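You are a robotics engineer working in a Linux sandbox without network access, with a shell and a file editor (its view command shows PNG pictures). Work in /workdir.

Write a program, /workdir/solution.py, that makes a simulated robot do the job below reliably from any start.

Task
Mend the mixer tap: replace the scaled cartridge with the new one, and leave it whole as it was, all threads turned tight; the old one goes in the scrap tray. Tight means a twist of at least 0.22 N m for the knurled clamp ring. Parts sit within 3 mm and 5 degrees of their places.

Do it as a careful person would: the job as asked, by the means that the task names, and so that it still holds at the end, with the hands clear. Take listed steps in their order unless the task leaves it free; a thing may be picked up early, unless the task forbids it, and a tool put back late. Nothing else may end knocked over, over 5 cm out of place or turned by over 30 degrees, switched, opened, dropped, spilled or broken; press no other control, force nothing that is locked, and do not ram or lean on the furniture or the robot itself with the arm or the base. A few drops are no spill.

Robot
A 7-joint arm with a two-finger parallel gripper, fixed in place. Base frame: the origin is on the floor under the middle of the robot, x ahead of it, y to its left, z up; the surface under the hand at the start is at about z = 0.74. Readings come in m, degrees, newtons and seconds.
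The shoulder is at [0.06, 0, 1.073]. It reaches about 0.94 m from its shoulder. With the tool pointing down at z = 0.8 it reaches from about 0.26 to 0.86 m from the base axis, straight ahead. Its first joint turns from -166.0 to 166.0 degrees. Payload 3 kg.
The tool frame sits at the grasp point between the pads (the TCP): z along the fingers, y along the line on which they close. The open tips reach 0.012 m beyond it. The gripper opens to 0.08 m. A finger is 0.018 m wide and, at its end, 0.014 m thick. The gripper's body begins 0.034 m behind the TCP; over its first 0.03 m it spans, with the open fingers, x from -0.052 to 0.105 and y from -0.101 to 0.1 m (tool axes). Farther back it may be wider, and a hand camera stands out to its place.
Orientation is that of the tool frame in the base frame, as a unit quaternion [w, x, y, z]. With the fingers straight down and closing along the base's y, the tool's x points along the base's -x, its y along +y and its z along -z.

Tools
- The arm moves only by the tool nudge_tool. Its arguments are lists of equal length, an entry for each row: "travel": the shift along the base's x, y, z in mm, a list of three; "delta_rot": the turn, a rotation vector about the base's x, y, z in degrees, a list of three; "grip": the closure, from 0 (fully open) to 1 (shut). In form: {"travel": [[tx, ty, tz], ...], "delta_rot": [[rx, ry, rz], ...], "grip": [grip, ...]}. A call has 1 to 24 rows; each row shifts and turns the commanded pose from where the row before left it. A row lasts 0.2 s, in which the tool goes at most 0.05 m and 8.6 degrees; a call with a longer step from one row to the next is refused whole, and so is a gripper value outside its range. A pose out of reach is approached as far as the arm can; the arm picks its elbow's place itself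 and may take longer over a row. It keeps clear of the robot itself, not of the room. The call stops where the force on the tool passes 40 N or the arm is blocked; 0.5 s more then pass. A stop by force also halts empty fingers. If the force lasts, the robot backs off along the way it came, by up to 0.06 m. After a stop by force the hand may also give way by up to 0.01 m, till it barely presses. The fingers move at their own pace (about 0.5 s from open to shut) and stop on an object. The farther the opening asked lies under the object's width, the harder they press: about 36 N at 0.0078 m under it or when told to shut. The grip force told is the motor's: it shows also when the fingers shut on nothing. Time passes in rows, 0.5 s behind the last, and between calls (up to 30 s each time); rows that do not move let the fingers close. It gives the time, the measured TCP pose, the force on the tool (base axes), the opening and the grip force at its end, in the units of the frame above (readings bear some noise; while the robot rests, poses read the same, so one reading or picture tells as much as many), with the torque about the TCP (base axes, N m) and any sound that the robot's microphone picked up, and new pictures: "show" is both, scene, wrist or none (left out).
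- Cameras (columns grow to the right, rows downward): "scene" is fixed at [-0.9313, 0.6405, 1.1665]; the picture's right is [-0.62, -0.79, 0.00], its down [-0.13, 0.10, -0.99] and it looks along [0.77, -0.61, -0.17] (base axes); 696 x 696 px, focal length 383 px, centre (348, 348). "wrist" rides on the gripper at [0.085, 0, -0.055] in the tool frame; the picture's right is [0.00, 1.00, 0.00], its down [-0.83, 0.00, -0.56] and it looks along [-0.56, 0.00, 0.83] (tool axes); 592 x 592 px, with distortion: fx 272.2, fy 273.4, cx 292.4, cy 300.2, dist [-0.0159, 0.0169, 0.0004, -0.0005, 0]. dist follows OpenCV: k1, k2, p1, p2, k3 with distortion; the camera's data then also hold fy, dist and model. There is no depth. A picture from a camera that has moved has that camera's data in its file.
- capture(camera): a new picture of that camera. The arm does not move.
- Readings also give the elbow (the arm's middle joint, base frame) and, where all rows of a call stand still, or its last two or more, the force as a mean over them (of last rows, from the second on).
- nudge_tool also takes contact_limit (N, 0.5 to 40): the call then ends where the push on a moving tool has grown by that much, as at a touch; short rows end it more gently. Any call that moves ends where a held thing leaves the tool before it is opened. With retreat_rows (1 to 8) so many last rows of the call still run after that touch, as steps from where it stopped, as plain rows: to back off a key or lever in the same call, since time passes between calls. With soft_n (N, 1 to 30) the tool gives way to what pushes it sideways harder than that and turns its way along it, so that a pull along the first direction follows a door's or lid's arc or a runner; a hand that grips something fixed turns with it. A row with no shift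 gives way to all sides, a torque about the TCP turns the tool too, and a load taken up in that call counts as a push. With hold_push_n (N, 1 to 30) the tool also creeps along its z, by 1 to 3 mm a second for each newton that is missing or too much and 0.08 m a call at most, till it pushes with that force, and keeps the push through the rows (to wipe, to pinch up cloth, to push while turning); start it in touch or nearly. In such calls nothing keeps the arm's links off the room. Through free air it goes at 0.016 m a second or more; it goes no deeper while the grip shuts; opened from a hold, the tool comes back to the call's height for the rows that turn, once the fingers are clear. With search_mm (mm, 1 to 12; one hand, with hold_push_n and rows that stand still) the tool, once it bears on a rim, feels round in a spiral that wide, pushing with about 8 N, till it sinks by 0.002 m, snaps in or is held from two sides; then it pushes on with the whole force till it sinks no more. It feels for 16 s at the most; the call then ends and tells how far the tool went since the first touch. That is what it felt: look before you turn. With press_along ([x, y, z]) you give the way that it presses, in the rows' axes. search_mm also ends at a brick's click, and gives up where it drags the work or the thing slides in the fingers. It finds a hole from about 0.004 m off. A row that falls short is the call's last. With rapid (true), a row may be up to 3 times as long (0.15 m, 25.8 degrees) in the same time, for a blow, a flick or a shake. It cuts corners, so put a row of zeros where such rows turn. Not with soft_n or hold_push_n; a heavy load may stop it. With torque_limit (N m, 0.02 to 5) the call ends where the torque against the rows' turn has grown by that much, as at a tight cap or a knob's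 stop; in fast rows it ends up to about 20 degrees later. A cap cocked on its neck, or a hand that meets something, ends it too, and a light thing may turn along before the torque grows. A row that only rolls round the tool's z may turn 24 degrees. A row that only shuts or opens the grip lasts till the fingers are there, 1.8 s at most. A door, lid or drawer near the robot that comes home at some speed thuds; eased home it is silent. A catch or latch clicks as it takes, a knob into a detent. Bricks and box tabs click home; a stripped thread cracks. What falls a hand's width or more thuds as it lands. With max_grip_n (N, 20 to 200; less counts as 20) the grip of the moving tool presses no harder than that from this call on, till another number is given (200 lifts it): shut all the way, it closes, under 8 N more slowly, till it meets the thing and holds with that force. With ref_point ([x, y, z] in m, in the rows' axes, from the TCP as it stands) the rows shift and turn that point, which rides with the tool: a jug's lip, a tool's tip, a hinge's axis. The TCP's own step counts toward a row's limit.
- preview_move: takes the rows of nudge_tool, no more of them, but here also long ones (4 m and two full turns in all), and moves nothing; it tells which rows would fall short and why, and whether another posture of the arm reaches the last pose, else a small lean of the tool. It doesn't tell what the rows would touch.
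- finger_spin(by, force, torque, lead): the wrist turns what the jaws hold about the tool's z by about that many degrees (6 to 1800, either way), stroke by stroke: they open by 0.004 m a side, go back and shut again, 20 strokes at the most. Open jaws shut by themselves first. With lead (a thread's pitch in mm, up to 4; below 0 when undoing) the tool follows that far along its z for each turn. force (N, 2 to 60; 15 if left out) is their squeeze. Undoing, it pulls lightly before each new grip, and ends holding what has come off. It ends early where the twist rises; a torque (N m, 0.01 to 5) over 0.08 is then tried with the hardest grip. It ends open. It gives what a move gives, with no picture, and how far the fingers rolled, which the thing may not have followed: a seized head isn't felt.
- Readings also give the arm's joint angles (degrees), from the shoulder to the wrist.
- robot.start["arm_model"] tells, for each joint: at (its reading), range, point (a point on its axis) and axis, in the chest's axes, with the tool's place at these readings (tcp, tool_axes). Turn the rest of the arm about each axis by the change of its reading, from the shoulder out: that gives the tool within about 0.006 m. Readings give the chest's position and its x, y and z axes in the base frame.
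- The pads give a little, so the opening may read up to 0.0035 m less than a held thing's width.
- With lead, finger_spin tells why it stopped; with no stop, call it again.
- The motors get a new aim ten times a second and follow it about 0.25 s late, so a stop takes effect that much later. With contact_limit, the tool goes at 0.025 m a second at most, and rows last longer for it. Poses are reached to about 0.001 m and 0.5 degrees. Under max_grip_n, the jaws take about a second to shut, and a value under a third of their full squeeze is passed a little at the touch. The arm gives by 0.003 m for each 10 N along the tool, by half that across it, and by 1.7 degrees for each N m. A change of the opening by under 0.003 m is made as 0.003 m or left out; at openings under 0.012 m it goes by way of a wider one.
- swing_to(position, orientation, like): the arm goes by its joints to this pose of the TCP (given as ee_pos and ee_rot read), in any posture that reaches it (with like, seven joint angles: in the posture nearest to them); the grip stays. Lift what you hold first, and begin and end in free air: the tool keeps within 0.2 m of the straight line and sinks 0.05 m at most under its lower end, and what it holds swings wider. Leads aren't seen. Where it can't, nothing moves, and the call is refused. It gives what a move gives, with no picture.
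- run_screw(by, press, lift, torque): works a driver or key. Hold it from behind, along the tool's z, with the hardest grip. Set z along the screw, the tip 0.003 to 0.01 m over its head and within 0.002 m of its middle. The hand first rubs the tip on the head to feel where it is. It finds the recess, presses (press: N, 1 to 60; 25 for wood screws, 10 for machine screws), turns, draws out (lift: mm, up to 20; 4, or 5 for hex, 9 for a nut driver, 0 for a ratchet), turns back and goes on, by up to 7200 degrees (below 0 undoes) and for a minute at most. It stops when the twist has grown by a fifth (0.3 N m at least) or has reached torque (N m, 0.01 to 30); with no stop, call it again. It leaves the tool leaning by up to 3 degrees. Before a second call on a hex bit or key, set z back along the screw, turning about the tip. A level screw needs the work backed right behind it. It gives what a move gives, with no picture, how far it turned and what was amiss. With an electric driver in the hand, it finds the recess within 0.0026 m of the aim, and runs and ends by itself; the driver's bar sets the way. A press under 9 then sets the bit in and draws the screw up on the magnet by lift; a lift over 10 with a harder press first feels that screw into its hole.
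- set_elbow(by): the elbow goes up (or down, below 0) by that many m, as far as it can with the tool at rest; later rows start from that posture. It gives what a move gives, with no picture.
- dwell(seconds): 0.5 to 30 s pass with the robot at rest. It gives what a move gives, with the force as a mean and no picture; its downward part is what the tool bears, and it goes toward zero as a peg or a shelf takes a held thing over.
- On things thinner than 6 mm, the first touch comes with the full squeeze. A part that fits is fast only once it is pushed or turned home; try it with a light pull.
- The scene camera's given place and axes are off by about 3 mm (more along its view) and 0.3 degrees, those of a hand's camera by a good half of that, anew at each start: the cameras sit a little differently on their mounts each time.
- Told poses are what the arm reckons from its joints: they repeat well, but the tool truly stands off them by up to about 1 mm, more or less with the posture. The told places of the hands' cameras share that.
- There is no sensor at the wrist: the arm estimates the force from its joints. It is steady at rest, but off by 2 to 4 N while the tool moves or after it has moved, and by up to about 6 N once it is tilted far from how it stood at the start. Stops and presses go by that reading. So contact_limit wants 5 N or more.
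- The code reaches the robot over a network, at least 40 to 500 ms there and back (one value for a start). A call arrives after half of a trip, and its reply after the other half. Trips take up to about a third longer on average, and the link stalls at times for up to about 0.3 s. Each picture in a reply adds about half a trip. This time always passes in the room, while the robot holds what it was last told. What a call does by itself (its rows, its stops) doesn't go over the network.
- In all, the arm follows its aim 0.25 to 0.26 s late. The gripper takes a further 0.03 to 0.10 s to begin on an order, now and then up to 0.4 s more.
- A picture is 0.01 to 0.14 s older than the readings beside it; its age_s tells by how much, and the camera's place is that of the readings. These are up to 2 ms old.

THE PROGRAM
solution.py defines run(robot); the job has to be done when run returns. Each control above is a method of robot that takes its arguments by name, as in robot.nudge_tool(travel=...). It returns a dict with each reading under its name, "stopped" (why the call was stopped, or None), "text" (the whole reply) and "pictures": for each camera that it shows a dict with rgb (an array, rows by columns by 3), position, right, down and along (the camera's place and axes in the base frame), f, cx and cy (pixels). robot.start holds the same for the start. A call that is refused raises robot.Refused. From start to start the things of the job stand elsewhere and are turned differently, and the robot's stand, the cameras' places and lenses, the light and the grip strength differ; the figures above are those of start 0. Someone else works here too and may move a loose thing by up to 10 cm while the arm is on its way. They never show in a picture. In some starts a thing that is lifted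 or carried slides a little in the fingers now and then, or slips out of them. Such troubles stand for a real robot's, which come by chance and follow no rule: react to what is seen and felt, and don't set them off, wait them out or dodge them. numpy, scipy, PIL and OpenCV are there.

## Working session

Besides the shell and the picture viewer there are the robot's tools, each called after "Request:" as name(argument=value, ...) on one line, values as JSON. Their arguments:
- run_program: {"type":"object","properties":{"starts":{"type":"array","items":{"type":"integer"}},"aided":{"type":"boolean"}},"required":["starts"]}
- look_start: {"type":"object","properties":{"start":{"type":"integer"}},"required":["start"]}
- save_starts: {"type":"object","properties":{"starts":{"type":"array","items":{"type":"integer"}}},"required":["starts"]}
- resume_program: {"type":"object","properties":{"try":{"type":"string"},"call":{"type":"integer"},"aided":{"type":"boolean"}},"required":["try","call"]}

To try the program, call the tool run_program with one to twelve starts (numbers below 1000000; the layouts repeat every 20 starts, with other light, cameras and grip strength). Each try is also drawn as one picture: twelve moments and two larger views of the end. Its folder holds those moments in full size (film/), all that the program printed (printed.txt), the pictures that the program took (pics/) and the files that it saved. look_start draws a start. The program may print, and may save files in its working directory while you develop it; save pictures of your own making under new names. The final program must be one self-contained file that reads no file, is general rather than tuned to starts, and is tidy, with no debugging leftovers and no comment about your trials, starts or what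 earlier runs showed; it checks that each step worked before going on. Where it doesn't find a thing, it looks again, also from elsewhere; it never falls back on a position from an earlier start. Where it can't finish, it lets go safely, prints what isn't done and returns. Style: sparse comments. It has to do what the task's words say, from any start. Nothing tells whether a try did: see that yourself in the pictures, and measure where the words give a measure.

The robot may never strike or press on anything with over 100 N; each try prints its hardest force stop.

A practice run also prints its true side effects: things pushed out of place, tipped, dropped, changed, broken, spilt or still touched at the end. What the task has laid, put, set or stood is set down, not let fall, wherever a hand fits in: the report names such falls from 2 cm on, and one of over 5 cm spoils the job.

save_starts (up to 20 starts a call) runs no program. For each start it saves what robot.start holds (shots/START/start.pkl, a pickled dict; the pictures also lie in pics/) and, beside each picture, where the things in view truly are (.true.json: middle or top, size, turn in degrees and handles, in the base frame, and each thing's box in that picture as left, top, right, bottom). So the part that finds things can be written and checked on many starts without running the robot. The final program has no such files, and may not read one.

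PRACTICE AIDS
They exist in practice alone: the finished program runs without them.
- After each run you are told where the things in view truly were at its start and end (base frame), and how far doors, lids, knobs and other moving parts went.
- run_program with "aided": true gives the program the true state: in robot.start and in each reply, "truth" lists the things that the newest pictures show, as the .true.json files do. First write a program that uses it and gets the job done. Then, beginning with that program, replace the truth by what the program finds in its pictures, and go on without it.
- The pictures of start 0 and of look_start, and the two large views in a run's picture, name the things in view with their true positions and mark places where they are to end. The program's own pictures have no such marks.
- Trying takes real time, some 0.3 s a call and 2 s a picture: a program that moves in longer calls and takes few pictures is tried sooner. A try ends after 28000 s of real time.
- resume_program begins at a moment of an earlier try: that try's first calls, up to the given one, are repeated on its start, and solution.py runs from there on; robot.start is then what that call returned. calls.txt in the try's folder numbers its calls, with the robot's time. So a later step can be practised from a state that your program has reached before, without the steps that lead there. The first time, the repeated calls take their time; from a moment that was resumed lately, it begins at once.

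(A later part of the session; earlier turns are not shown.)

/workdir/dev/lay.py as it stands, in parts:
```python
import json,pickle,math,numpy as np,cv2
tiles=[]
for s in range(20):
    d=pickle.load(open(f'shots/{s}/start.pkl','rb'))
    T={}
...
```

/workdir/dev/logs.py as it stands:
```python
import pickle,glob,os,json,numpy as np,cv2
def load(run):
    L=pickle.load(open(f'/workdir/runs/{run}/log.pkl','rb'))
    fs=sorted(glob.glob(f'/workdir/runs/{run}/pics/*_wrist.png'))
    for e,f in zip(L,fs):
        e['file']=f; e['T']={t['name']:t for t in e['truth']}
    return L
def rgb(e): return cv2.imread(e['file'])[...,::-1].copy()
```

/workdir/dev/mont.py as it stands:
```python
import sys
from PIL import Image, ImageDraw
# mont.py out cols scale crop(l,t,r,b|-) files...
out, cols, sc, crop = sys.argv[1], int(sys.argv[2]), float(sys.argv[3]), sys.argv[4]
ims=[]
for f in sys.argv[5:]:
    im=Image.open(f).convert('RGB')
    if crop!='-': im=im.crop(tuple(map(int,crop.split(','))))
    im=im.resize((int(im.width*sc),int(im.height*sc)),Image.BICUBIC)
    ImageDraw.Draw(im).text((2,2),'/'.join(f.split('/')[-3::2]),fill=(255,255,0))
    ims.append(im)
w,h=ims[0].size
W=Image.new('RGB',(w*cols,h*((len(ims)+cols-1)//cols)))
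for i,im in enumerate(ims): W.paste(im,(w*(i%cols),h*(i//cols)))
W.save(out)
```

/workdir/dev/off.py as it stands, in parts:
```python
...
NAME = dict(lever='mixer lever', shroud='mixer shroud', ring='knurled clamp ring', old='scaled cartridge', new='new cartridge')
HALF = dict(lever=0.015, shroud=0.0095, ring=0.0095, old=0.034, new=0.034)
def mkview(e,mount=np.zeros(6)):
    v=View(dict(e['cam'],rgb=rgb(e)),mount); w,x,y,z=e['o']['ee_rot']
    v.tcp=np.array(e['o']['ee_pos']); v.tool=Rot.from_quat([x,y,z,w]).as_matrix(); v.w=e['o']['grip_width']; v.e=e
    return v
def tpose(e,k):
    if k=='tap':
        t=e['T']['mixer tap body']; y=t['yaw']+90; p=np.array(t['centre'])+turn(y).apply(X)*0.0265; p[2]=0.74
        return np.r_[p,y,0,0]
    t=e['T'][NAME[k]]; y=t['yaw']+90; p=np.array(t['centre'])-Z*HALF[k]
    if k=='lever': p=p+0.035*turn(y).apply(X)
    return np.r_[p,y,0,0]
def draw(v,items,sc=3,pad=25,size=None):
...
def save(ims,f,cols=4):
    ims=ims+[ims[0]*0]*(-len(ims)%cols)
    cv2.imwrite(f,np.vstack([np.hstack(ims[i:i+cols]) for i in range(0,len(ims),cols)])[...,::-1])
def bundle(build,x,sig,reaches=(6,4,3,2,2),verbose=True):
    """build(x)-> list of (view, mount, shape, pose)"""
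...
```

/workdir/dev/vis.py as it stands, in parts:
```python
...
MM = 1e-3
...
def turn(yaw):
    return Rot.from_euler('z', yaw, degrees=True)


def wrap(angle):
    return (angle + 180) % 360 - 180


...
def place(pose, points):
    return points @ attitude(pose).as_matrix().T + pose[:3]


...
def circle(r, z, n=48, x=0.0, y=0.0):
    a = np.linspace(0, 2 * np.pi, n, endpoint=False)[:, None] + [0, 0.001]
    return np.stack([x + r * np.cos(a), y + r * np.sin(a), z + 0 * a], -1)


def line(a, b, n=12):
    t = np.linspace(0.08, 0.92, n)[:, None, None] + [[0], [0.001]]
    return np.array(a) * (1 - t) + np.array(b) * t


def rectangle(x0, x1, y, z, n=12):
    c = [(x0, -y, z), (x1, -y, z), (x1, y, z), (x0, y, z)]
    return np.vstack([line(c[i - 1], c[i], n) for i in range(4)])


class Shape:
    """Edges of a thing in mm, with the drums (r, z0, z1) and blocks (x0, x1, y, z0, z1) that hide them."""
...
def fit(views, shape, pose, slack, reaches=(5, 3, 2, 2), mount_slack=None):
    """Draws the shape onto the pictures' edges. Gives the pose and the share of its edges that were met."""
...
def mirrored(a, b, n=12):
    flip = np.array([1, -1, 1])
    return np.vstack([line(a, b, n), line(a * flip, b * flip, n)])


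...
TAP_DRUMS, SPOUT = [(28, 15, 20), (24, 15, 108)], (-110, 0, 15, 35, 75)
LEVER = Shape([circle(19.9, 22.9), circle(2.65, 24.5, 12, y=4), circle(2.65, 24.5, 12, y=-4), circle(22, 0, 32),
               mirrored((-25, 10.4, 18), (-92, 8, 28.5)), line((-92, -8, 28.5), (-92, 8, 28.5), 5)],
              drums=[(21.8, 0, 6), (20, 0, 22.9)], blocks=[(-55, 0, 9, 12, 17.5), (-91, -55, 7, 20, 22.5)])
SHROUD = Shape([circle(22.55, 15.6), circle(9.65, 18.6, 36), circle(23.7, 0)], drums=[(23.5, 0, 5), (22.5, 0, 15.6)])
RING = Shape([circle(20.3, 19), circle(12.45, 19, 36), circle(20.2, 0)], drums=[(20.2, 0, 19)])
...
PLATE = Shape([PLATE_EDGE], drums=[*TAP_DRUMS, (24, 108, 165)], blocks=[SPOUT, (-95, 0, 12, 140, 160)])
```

View /tmp/a.png

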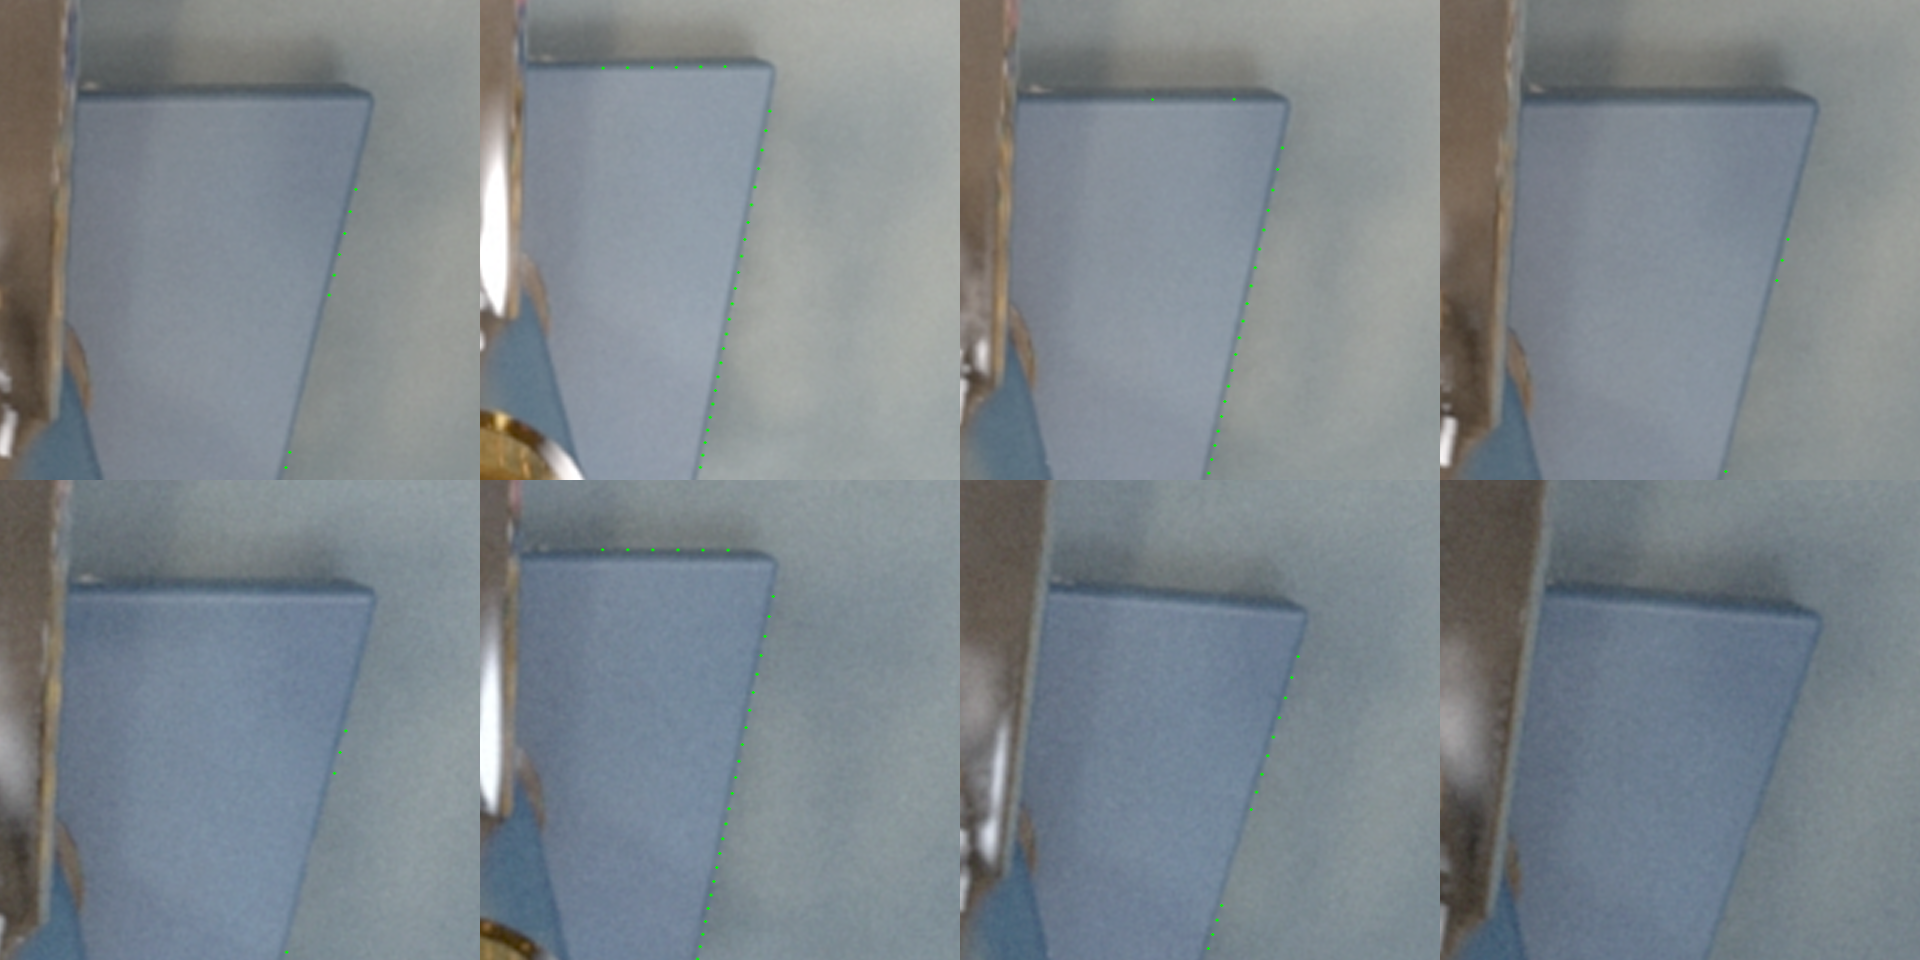

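```bash
cd /workdir/dev; python3 - <<'E'
s=open('off.py').read()
s=s.replace("v.w=e['o']['grip_width']; v.e=e","v.w=e['o']['grip_width']; v.e=e\n    A=np.array([e['cam'][k] for k in ('right','down','along')]); v.tool=A.T@CAMAX; v.tcp=e['cam']['position']-v.tool@CAMPOS")
s=s.replace("def mkview(","""import json
_s=pickle.load(open('/workdir/shots/0/start.pkl','rb')); _w,_x,_y,_z=_s['ee_rot']; _R=Rot.from_quat([_x,_y,_z,_w]).as_matrix(); _p=_s['pictures']['wrist']
CAMAX=np.array([_p[k] for k in ('right','down','along')])@_R; CAMPOS=(_p['position']-np.array(_s['ee_pos']))@_R
def mkview(""")
open('off.py','w').write(s)
E
python3 - <<'E'
import sys; sys.path.insert(0,'/workdir/dev')
from off import *
np.set_printoptions(precision=4)
for i in (0,1,3,5,9,12,15):
    _s=pickle.load(open(f'/workdir/shots/{i}/start.pkl','rb')); _w,_x,_y,_z=_s['ee_rot']; _R=Rot.from_quat([_x,_y,_z,_w]).as_matrix(); _p=_s['pictures']['wrist']
    print(i,(np.array([_p[k] for k in ('right','down','along')])@_R).ravel(),(_p['position']-np.array(_s['ee_pos']))@_R, _p['f'],_p['cx'],_p['cy'],_p['rgb'].shape,_p['dist'])
E
cat > d5.py <<'E'
from off import *
MOUNT=pickle.load(open('mount.pkl','rb'))
def plate(d):
    return Shape([rectangle(-d[0],d[1],d[2],15,24),line((-d[3],-74,0),(-d[3],74,0),24)],drums=[(28,15,20),(24,15,108)],blocks=[SPOUT,(-59,55,74.7,0,14)])
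BODY=Shape([circle(23.85,108),circle(20.7,108)],drums=[(12.5,100,121),(6,100,139)])
for run in MOUNT:
    L=load(run); m=MOUNT[run]; c0=tpose(L[1],'shroud'); c0[2]=0.74
    items=[]
    for e in L:
        k={'on tap lever':(LEVER,128),'on tap shroud':(SHROUD,108.3),'on tap ring':(RING,100.7),'on tap old':(BODY,0),'fitted new':(BODY,0),'fitted ring':(RING,100.7),'fitted shroud':(SHROUD,108.3),'fitted lever':(LEVER,128)}.get(e['tag'])
        if not k: continue
        v=mkview(e,m); R=turn(-c0[3])
        c,s=fit([v],plate([59.3,55,74.7,60]),c0,[2,2,0,2,0,0],(8,5,3,2,2)); p,s2=fit([v],k[0],c+np.r_[0,0,k[1]*MM,0,0,0],[2,2,1,0,0,0],(4,3,2,2))
        c2,_=fit([v],plate([59.3,55,74.7,60]),c,[2,2,2,2,0,0],(2,2))
        print(run,'%-14s'%e['tag'],'%.2f %.2f'%(s,s2),R.apply(c[:3]-c0[:3])*1000,'%.2f'%(c[3]-c0[3]),'top-plate',R.apply(p[:3]-c[:3])*1000-[0,0,k[1]],'free z',R.apply(c2[:3]-c[:3])*1000)
        items.append((v,c))
    x,sd=bundle(lambda x:[(v,m,plate(x[:4]),c+np.r_[x[4+2*i:6+2*i]*MM,0,0,0,0]) for i,(v,c) in enumerate(items)],[59.3,55,74.7,60]+[0]*2*len(items),[1,.01,1,1]+[1]*2*len(items),(2,2,2)); print(x[:4])
E
python3 d5.py
```

```text
0 [-0.0011  1.     -0.0017 -0.8277 -0.0019 -0.5612 -0.5612  0.0008  0.8277] [ 0.0848 -0.0002 -0.0557] 272.2 292.4 300.2 (592, 592, 3) [-0.0159  0.0169  0.0004 -0.0005  0.    ]
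1 [ 0.0013  1.     -0.0009 -0.826   0.0005 -0.5638 -0.5638  0.0015  0.826 ] [ 0.0856 -0.0006 -0.0558] 272.2 292.4 300.2 (592, 592, 3) [-0.0159  0.0169  0.0004 -0.0005  0.    ]
3 [ 0.0003  1.      0.0009 -0.8269  0.0007 -0.5623 -0.5623 -0.0005  0.8269] [ 0.0848 -0.0006 -0.0556] 272.2 292.4 300.2 (592, 592, 3) [-0.0159  0.0169  0.0004 -0.0005  0.    ]
5 [ 0.0006  1.      0.0014 -0.8269  0.0012 -0.5625 -0.5625 -0.0008  0.8269] [ 0.0848 -0.0006 -0.0555] 272.2 292.4 300.2 (592, 592, 3) [-0.0159  0.0169  0.0004 -0.0005  0.    ]
9 [ 0.0006  1.      0.0001 -0.8266  0.0006 -0.5629 -0.5629  0.0002  0.8266] [ 0.0843 -0.0001 -0.0557] 272.2 292.4 300.2 (592, 592, 3) [-0.0159  0.0169  0.0004 -0.0005  0.    ]
12 [-0.0006  1.     -0.002  -0.827  -0.0017 -0.5622 -0.5622  0.0014  0.827 ] [ 0.0851 -0.0007 -0.0556] 272.2 292.4 300.2 (592, 592, 3) [-0.0159  0.0169  0.0004 -0.0005  0.    ]
15 [-0.001   1.     -0.0017 -0.8271 -0.0018 -0.5619 -0.5619  0.0008  0.8271] [ 0.0848 -0.0005 -0.0557] 272.2 292.4 300.2 (592, 592, 3) [-0.0159  0.0169  0.0004 -0.0005  0.    ]
017_start3 on tap lever   0.76 0.82 [ 0.66 -0.39  0.  ] -0.18 top-plate [-0.58 -0.   -0.06] free z [0.01 0.   0.03]
017_start3 on tap shroud  0.82 0.64 [ 1.43 -0.29  0.  ] -0.04 top-plate [-1.29 -0.21  0.91] free z [-0.08 -0.03  0.53]
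017_start3 on tap ring    0.81 0.71 [ 0.85 -0.71  0.  ] -0.27 top-plate [ 0.31  0.13 -0.64] free z [-0.08 -0.03  0.31]
017_start3 on tap old     0.82 0.83 [ 0.64 -0.39  0.  ] -0.20 top-plate [-0.81  0.09  0.  ] free z [ 0.03 -0.   -0.26]
017_start3 fitted new     0.86 0.90 [ 1.   -0.06  0.  ] -0.10 top-plate [-1.18  0.01  0.45] free z [-0.03 -0.    0.23]
017_start3 fitted ring    0.84 0.73 [ 1.75 -0.85  0.  ] -1.37 top-plate [ 0.06  0.1  -0.65] free z [ 0.03 -0.   -0.03]
support 0.84 mad 0.18
[58.96 55.   74.8  59.08]
017_start5 on tap lever   0.81 0.80 [1.14 0.29 0.  ] -0.07 top-plate [-0.49  0.06 -0.46] free z [ 0.03 -0.   -0.06]
017_start5 on tap shroud  0.81 0.62 [1.27 0.34 0.  ] 0.04 top-plate [-0.9  -0.07  0.19] free z [ 0.04  0.   -0.1 ]
017_start5 on tap ring    0.81 0.71 [1.06 0.58 0.  ] -0.06 top-plate [ 0.73 -0.07 -1.43] free z [ 0.01 -0.   -0.12]
017_start5 on tap old     0.81 0.82 [1.28 0.63 0.  ] -0.09 top-plate [-0.68 -0.01 -0.  ] free z [0.01 0.   0.06]
017_start5 fitted new     0.81 0.90 [1.03 0.68 0.  ] 0.01 top-plate [-0.63  0.02 -0.13] free z [ 0.02  0.01 -0.12]
017_start5 fitted ring    0.80 0.75 [1.92 0.86 0.  ] -0.20 top-plate [ 0.02 -0.02 -0.47] free z [ 0.03  0.   -0.05]
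017_start5 fitted shroud  0.81 0.64 [1.94 0.88 0.  ] -0.15 top-plate [-0.98 -0.04  0.39] free z [0.05 0.   0.13]
017_start5 fitted lever   0.82 0.78 [2.45 0.85 0.  ] -0.17 top-plate [-0.71 -0.08 -0.19] free z [-0.01  0.03  0.27]
support 0.90 mad 0.11
[58.74 55.   74.73 60.  ]
017_start9 on tap lever   0.78 0.74 [ 0.9  -0.87  0.  ] 0.10 top-plate [-0.75 -0.   -0.38] free z [ 0.03  0.01 -0.28]
017_start9 on tap shroud  0.80 0.64 [ 0.64 -0.93  0.  ] 0.09 top-plate [-0.84 -0.11 -0.1 ] free z [ 0.    0.04 -0.38]
017_start9 on tap ring    0.82 0.66 [ 0.99 -0.57  0.  ] 0.11 top-plate [-0.21 -0.03 -0.51] free z [ 0.01 -0.   -0.02]
017_start9 on tap old     0.80 0.78 [ 1.3  -0.99  0.  ] -0.34 top-plate [-0.92 -0.02 -0.14] free z [ 0.06  0.   -0.25]
017_start9 fitted new     0.78 0.80 [ 1.29 -0.74  0.  ] -0.46 top-plate [-0.7  -0.   -0.21] free z [ 0.04 -0.   -0.22]
017_start9 fitted ring    0.80 0.66 [ 2.28 -2.26  0.  ] -3.14 top-plate [-0.06 -0.02 -0.79] free z [ 0.02  0.01 -0.15]
017_start9 fitted shroud  0.80 0.75 [ 2.31 -2.19  0.  ] -3.06 top-plate [-0.66 -0.04  1.07] free z [ 0.04 -0.02 -0.19]
017_start9 fitted lever   0.76 0.56 [ 2.38 -2.01  0.  ] -3.15 top-plate [-0.46  0.01 -0.24] free z [ 0.03 -0.01 -0.07]
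support 0.84 mad 0.19
[58.54 55.   74.67 58.76]
017_start12 on tap lever   0.75 0.75 [-0.28  0.84  0.  ] -0.03 top-plate [-0.42 -0.16  0.06] free z [-0.01 -0.02  0.1 ]
017_start12 on tap shroud  0.80 0.67 [-0.47  0.54  0.  ] 0.05 top-plate [-0.96 -0.22  0.41] free z [ 0.01  0.   -0.16]
017_start12 on tap ring    0.81 0.67 [-0.05  0.75  0.  ] 0.03 top-plate [ 0.33 -0.12 -0.97] free z [-0.01 -0.01  0.16]
017_start12 on tap old     0.83 0.83 [-0.23  0.8   0.  ] 0.13 top-plate [-1.01 -0.04  0.31] free z [-0.02 -0.02  0.16]
017_start12 fitted new     0.80 0.86 [-0.02  0.64  0.  ] 0.05 top-plate [-0.78 -0.06  0.15] free z [-0.02  0.03 -0.22]
017_start12 fitted ring    0.83 0.75 [0.26 0.7  0.  ] 0.09 top-plate [ 0.54  0.03 -0.25] free z [-0.   0.   0.1]
017_start12 fitted shroud  0.80 0.66 [0.31 0.68 0.  ] 0.09 top-plate [-1.   -0.12  0.34] free z [ 0.    0.03 -0.13]
017_start12 fitted lever   0.78 0.67 [0.16 0.79 0.  ] -0.09 top-plate [-0.39 -0.26 -0.05] free z [-0.01  0.03 -0.13]
support 0.83 mad 0.15
[58.74 55.   74.75 58.95]
```

```bash
cd /workdir/dev; python3 - <<'E'
from off import *
np.set_printoptions(precision=4)
D=[]
for run in ('017_start3','017_start5','017_start9','017_start12'):
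    for e in load(run)[1:]:
        w,x,y,z=e['o']['ee_rot']; R=Rot.from_quat([x,y,z,w]).as_matrix(); p=e['cam']
        D.append(np.r_[(p['position']-np.array(e['o']['ee_pos']))@R,(np.array([p[k] for k in ('right','down','along')])@R).ravel()])
D=np.array(D); print(np.median(D,0),D.std(0))
E
python3 - <<'E'
s=open('/workdir/dev/off.py').read()
s=s.replace("def mkview(","CAMPOS=np.array([0.085,0,-0.055]); CAMAX=np.array([[0,1,0],[-.8269,0,-.5623],[-.5623,0,.8269]])\ndef mkview(")
open('/workdir/dev/off.py','w').write(s)
E
cat > d6.py <<'E'
from off import *
MOUNT=pickle.load(open('mount.pkl','rb'))
GRIP = dict(lever=0.015, shroud=0.0135, ring=0.021, old=0.051, new=0.051)
D0=dict(plate=[58.7,55,74.7,59.2,15],lever=[19.9,22.9,24.5,22,0.0],shroud=[22.55,15.6,9.65,18.6,23.7,0.0],ring=[20.3,19,12.45,19,19.5,0.0,20.5,8.],body=[23.85,20.7,108],new=[17.2,29.5,11.8,50,17.2,2,4.3,67.5,19,13])
S0=dict(plate=[.5,.5,.3,.5,.2],lever=[.3,.3,.3,.5,.3],shroud=[.3,.5,.3,.5,.5,.3],ring=[.3,.5,.3,.5,1,.3,.3,2],body=[.3,.3,.2],new=[.3,1,.3,1,.5,1,.3,1,.5,.5])
def mk(k,d):
    if k=='plate': return Shape([rectangle(-d[0],d[1],d[2],d[4],24),line((-d[3],-74,0),(-d[3],74,0),24)],drums=[(28,15,20),(24,15,108)],blocks=[SPOUT,(-58,55,74.7,0,14)])
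    if k=='lever': return Shape([circle(d[0],d[1]),circle(2.65,d[2],12,y=4),circle(2.65,d[2],12,y=-4),circle(d[3],d[4],32)],drums=[(21.5,0,6),(19.7,0,22.5)],blocks=[(-55,0,11,12,17.5),(-91,-55,9,20,22.5)])
    if k=='shroud': return Shape([circle(d[0],d[1]),circle(d[2],d[3],36),circle(d[4],d[5])],drums=[(23.3,0,5),(22.3,0,15)])
    if k=='ring': return Shape([circle(d[0],d[1]),circle(d[2],d[3],36),circle(d[4],d[5]),circle(d[6],d[7])],drums=[(19,0,8),(20,8,18.3)])
    if k=='body': return Shape([circle(d[0],d[2]),circle(d[1],d[2])],drums=[(12.5,100,121),(6,100,139)])
    if k=='new': return Shape([circle(d[0],d[1]),circle(d[2],d[3],36),circle(d[2],d[1],24),circle(d[4],d[5],36),rectangle(-d[6],d[6],d[6],d[7],4),rectangle(-d[8],-d[9],1.55,d[1]+.2,5),mirrored((-4.5,4.5,50),(-4.5,4.5,66),6),mirrored((4.5,4.5,50),(4.5,4.5,66),6),mirrored((-19,3.6,3),(-19,3.6,29.5),8)],outlined=[(17.2,2,29),(11.8,29.5,49.5)],blocks=[(-4.5,4.5,4.5,50,66.5),(-19,0,3.6,2,29)])
class Cut:
    def __init__(s,shape,z): s.s=shape; s.z=z
    def all_edges(s,eye): return s.s.all_edges(eye)
    def seen(s,p,v):
        eye,seen=s.s.seen(p,v); return eye,seen&(s.s.all_edges(eye)[:,0,2]>s.z)
    edges=Shape.edges
SEAT=dict(lever=128,shroud=108,ring=101,body=0,new=71); CUT=dict(lever=-5,shroud=5,ring=12,body=0,new=40)
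ims=[]; ALL=[]
for run in MOUNT:
    L=load(run); m0=MOUNT[run]; c0=tpose(L[1],'shroud'); c0[2]=0.74; c0,_=fit([mkview(L[5],m0)],PLATE,c0,[2,2,0,2,0,0])
    items=[]
    for e in L:
        t=e['tag']; k=t.split()[-1]; v=None
        if t=='calib': items.append((mkview(e,m0),'calib','lever',c0))
        elif t.split()[0] in('on','seated','fitted','home'):
            if k=='old' and t[0]=='s' or t=='home ring' or (run=='017_start9' and k in('shroud','lever') and t[0] in 'fh') or t=='fitted ring' or t=='home new': continue
            v=mkview(e,m0); c,_=fit([v],mk('plate',D0['plate']),c0,[2,2,0,2,0,0],(8,5,3,2)); items.append((v,'seat',{'old':'body'}.get(k,k),c))
        elif t.split()[0] in('lifted','low','up','over','picked','approach','parked') and k!='old' and (e['o']['grip_width']>0.015) and NAME[k] in e['T'] and not(run=='017_start3' and t=='approach shroud'):
            v=mkview(e,m0); p=tpose(e,k); best=max((fit([v],mk(k,D0[k]),p+np.r_[turn(p[3]).apply([dx,0,dz])*MM,0,0,0],[1,1,1,1,.7,.7],(3,2,2)) for dx in(-1,1) for dz in(-1,1)),key=lambda r:r[1]); items.append((v,'free' if e['o']['grip_width']<0.06 else 'table',k,best[0]))
    keys=list(D0); idx=np.cumsum([6]+[len(D0[k]) for k in keys]); n0=idx[-1]
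    x0=[*(m0[:3]/MM),*m0[3:]]+sum((D0[k] for k in keys),[])+[0,0,0]; sg=[1]*3+[.2]*3+sum((S0[k] for k in keys),[])+[1,1,.5]
    for v,kind,k,p in items: x0+=[0]*6; sg+=dict(calib=[.15,.15,.15,.03,.01,.01],seat=[1,1,.4,.5,.03,.03],free=[1,1,1,1,.7,.7],table=[1,1,.5,1,.03,.03])[kind]
    def build(x):
        m=np.r_[x[:3]*MM,x[3:6]]; S={k:mk(k,x[idx[i]:idx[i+1]]) for i,k in enumerate(keys)}; out=[]
        for i,(v,kind,k,p) in enumerate(items):
            d=x[n0+3+6*i:n0+9+6*i]; q=p+np.r_[d[:3]*MM,d[3:]]
            if kind=='calib': q=q+np.r_[x[n0:n0+2]*MM,0,x[n0+2],0,0]
            if kind=='table': q[2]=round(p[2]/.004)*.004+d[2]*MM
            if kind in('free','table'): out.append((v,m,S[k],q)); continue
            out+=[(v,m,S['plate'],q),(v,m,Cut(S[k],CUT[k]),np.r_[place(q,Z*SEAT[k]*MM),q[3:]])]
            if k=='new': out.append((v,m,S['body'],q))
        return out
    x,sd=bundle(build,x0,sg,(2,2,2)); MOUNT[run]=np.r_[x[:3]*MM,x[3:6]]; ALL.append(x[:n0]); print(run,x[:6])
    if run=='017_start5':
        for b in build(x):
            if b[0].e['tag'] in('lifted ring','over ring','low ring','approach ring','on tap ring','over lever','fitted new'): ims.append(draw(b[0],[b[2:]],pad=10))
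ALL=np.array(ALL)
for i,k in enumerate(keys): print(k,'\n',ALL[:,idx[i]:idx[i+1]],ALL[:,idx[i]:idx[i+1]].mean(0))
save(ims[:12],'/tmp/a.png'); pickle.dump(MOUNT,open('mount2.pkl','wb'))
E
time python3 d6.py
```

```text
[ 0.0848 -0.     -0.0557 -0.0004  1.      0.0001 -0.8268 -0.0002 -0.5625 -0.5625 -0.0003  0.8268] [0.0006 0.0005 0.0003 0.0015 0.     0.0012 0.0007 0.0015 0.001  0.001  0.0013 0.0007]
support 0.75 mad 0.29
017_start3 [ 1.08 -1.8   1.32 -0.03  0.11 -0.21]
support 0.74 mad 0.28
017_start5 [ 0.66  0.56  0.43 -0.08  0.04 -0.18]
support 0.68 mad 0.34
017_start9 [ 1.64 -1.29  2.03  0.14  0.25  0.1 ]
support 0.71 mad 0.31
017_start12 [-0.85  0.68 -0.61  0.16  0.01 -0.08]
plate 
 [[58.61 54.95 74.65 58.77 14.95]
 [58.59 55.17 74.81 58.69 14.82]
 [58.76 54.96 74.8  58.92 14.95]
 [58.77 55.02 74.86 59.02 14.83]] [58.68 55.02 74.78 58.85 14.89]
lever 
 [[19.92 22.77 24.35 21.52  0.25]
 [19.97 22.78 24.39 21.62  0.33]
 [20.01 22.84 24.47 21.69  0.23]
 [20.03 22.96 24.54 21.67  0.27]] [19.98 22.84 24.44 21.62  0.27]
shroud 
 [[22.43 16.03  9.79 19.01 23.87 -0.17]
 [22.44 15.98  9.76 18.99 23.89 -0.09]
 [22.54 16.13  9.65 19.11 23.81 -0.25]
 [22.55 16.1   9.73 19.12 23.94 -0.15]] [22.49 16.06  9.73 19.06 23.88 -0.17]
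ring 
 [[20.06 18.55 12.75 18.77 19.3   0.44 20.72  7.21]
 [20.21 18.41 12.7  18.74 19.38  0.46 20.62  7.02]
 [20.34 18.28 12.61 18.9  19.28  0.26 20.65  7.17]
 [20.28 18.49 12.66 18.92 19.28  0.09 20.72  7.15]] [20.22 18.43 12.68 18.83 19.31  0.31 20.68  7.14]
body 
 [[ 23.89  20.76 107.93]
 [ 23.92  20.62 107.95]
 [ 23.94  20.68 107.96]
 [ 24.04  20.69 107.93]] [ 23.95  20.69 107.94]
new 
 [[17.25 29.54 11.56 49.85 17.24  2.29  4.37 67.32 19.3  12.68]
 [17.26 29.58 11.67 50.07 17.2   2.29  4.28 67.68 19.38 12.72]
 [17.31 29.1  11.71 49.74 17.27  1.7   4.16 67.59 19.59 12.52]
 [17.35 29.65 11.69 50.13 17.11  2.07  4.37 67.72 19.5  12.55]] [17.29 29.46 11.66 49.95 17.21  2.09  4.3  67.58 19.44 12.62]
real	0m32.836s
user	0m34.978s
sys	0m0.690s
```

View /tmp/a.png

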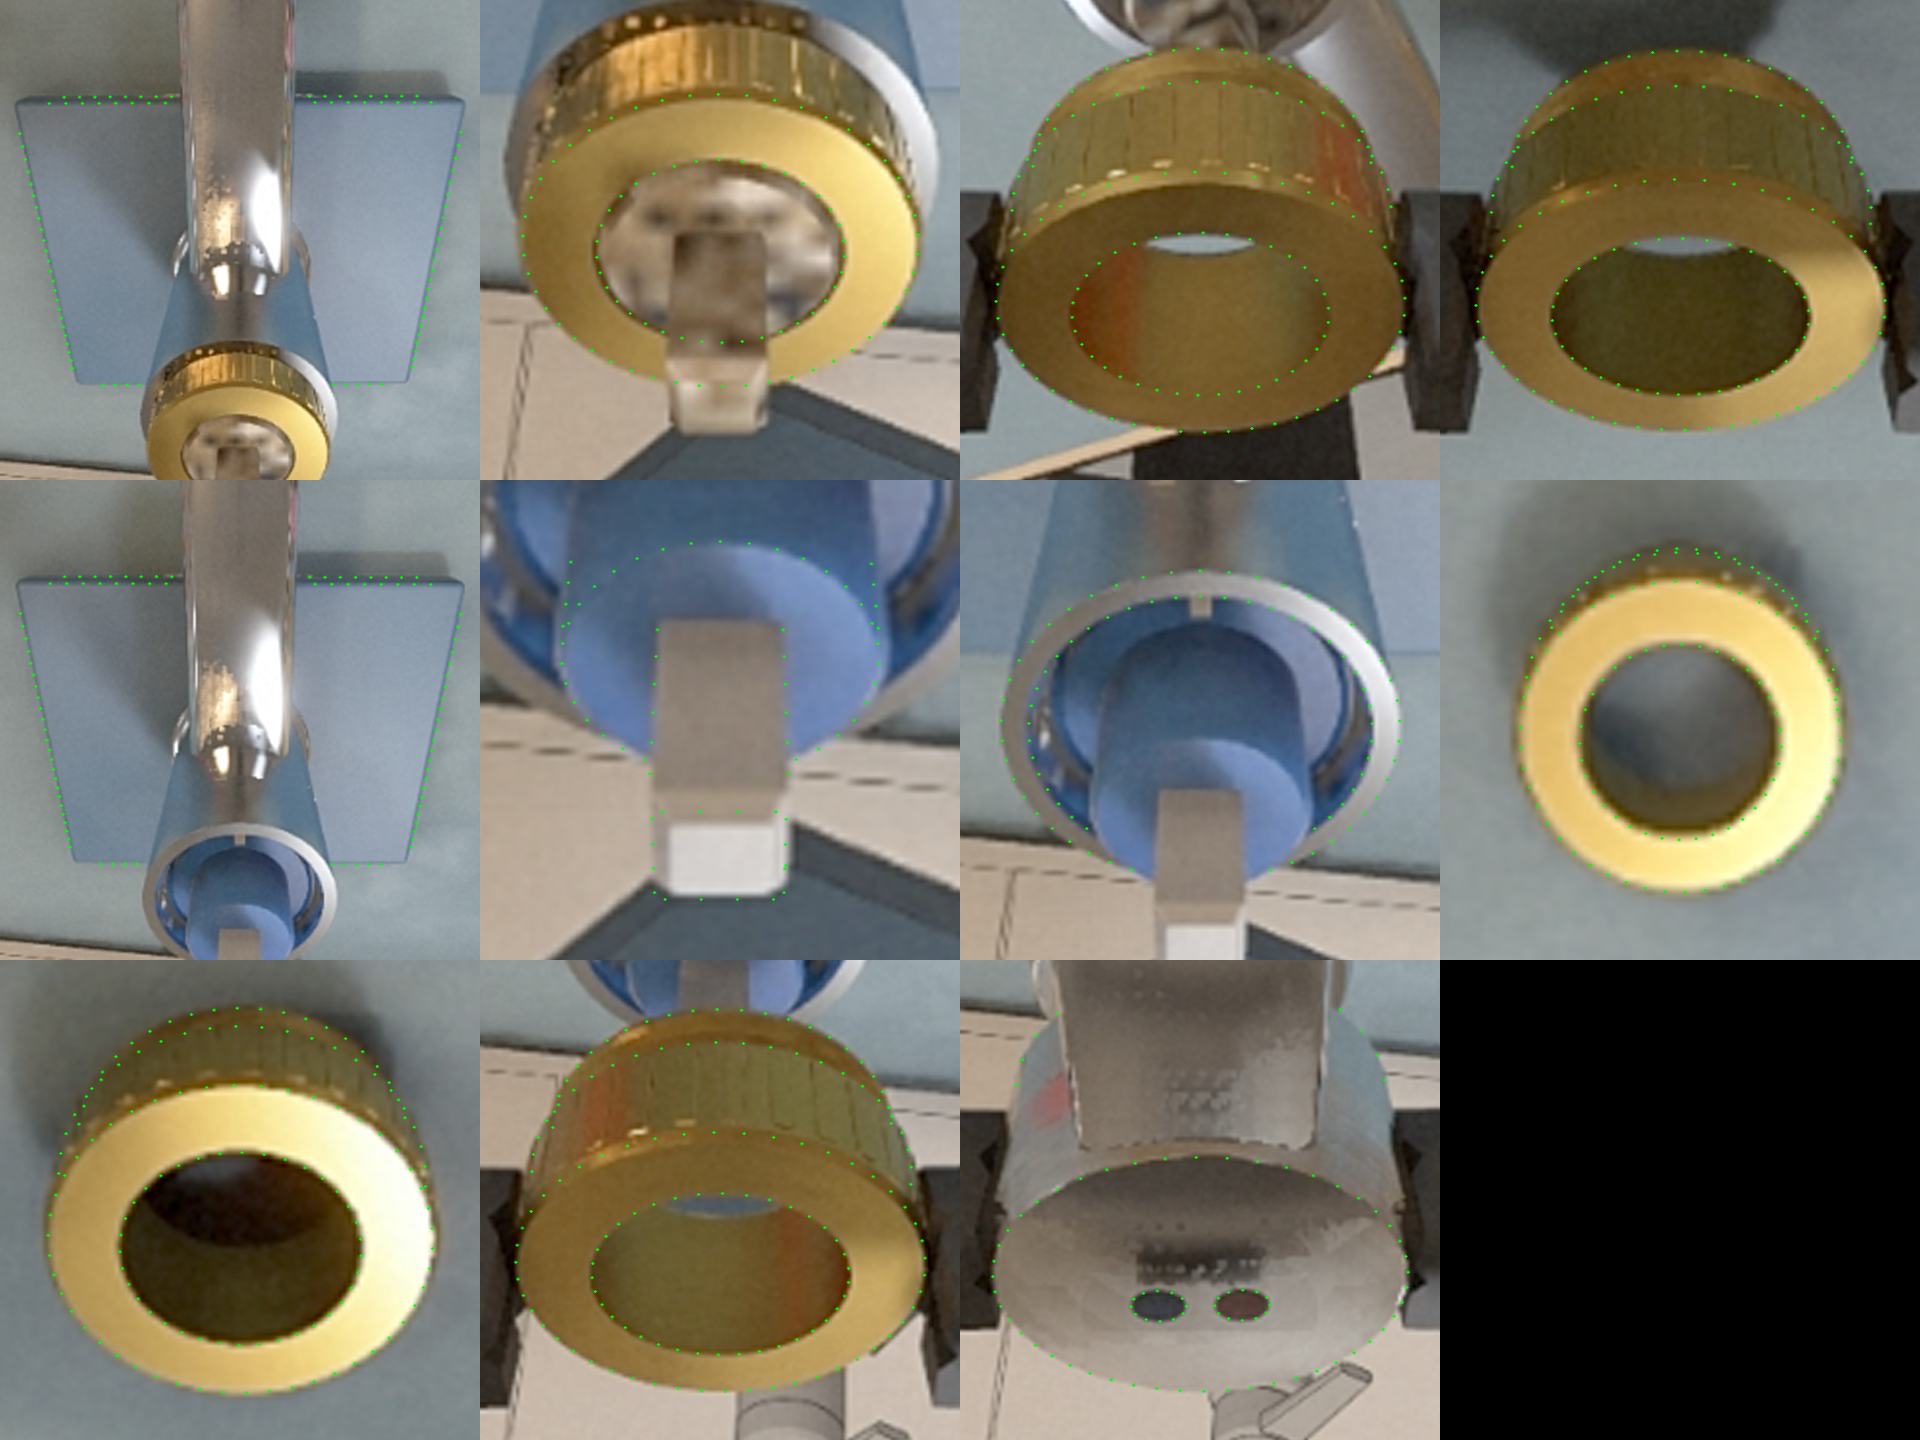

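```bash
cd /workdir; python3 - <<'E'
import sys; sys.path.insert(0,'/workdir/dev')
from off import *
for s in range(20):
    d=pickle.load(open(f'shots/{s}/start.pkl','rb')); T={}
    for c in ['scene','wrist']:
        for t in json.load(open(f'shots/{s}/pics/000_{c}.true.json'))['things']: T[t['name']]=t
    c=np.array(T['mixer shroud']['centre']); p=np.array(d['ee_pos']); az=lambda p:math.degrees(math.atan2(p[1],p[0]-.06))
    fy=T['mixer shroud']['yaw']+90; R=turn(-fy); card=T.get('mixer tap leaflet')
    print(s,'tcp az %.0f r %.2f z %.2f'%(az(p),np.hypot(p[0]-.06,p[1]),p[2]),'j7 %.0f'%d['joint angles'][6],'| tap az %.0f r %.2f fy %.0f'%(az(c),np.hypot(c[0]-.06,c[1]),fy),'card',card and (R.apply(np.array(card['centre'])-c)[:2],round(wrap(card['yaw']+90-fy)),card['size']))
E
python3 dev/mont.py /tmp/a.png 5 0.5 - $(for i in $(seq 0 19); do echo shots/$i/pics/000_scene.png; done)
```

```text
0 tcp az 58 r 0.51 z 1.11 j7 58 | tap az 28 r 0.67 fy 45 card None
1 tcp az 27 r 0.49 z 1.10 j7 27 | tap az 72 r 0.72 fy 90 card None
2 tcp az -5 r 0.44 z 1.08 j7 -5 | tap az 33 r 0.66 fy 45 card None
3 tcp az 67 r 0.47 z 1.09 j7 67 | tap az 23 r 0.64 fy 45 card None
4 tcp az 28 r 0.50 z 1.18 j7 27 | tap az 63 r 0.60 fy 90 card None
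5 tcp az -93 r 0.48 z 1.13 j7 -93 | tap az -76 r 0.64 fy -45 card None
6 tcp az 34 r 0.36 z 1.15 j7 33 | tap az 13 r 0.64 fy 45 card None
7 tcp az 77 r 0.39 z 1.11 j7 76 | tap az 27 r 0.63 fy 45 card None
8 tcp az 54 r 0.46 z 1.18 j7 53 | tap az 17 r 0.62 fy 45 card None
9 tcp az -12 r 0.43 z 1.10 j7 -12 | tap az 17 r 0.73 fy 45 card None
10 tcp az 18 r 0.38 z 1.15 j7 17 | tap az 17 r 0.62 fy 45 card None
11 tcp az -1 r 0.35 z 1.10 j7 -1 | tap az 17 r 0.62 fy 45 card None
12 tcp az 32 r 0.44 z 1.08 j7 32 | tap az 21 r 0.71 fy 45 card None
13 tcp az 61 r 0.45 z 1.16 j7 60 | tap az 27 r 0.63 fy 45 card None
14 tcp az -6 r 0.42 z 1.17 j7 -6 | tap az 19 r 0.66 fy 45 card None
15 tcp az 63 r 0.53 z 1.11 j7 62 | tap az 27 r 0.63 fy 45 card None
16 tcp az 11 r 0.38 z 1.16 j7 10 | tap az 24 r 0.69 fy 45 card None
17 tcp az -6 r 0.37 z 1.17 j7 -4 | tap az 28 r 0.67 fy 45 card None
18 tcp az 43 r 0.51 z 1.18 j7 43 | tap az 19 r 0.66 fy 45 card None
19 tcp az -22 r 0.43 z 1.14 j7 -22 | tap az 24 r 0.69 fy 45 card None
```

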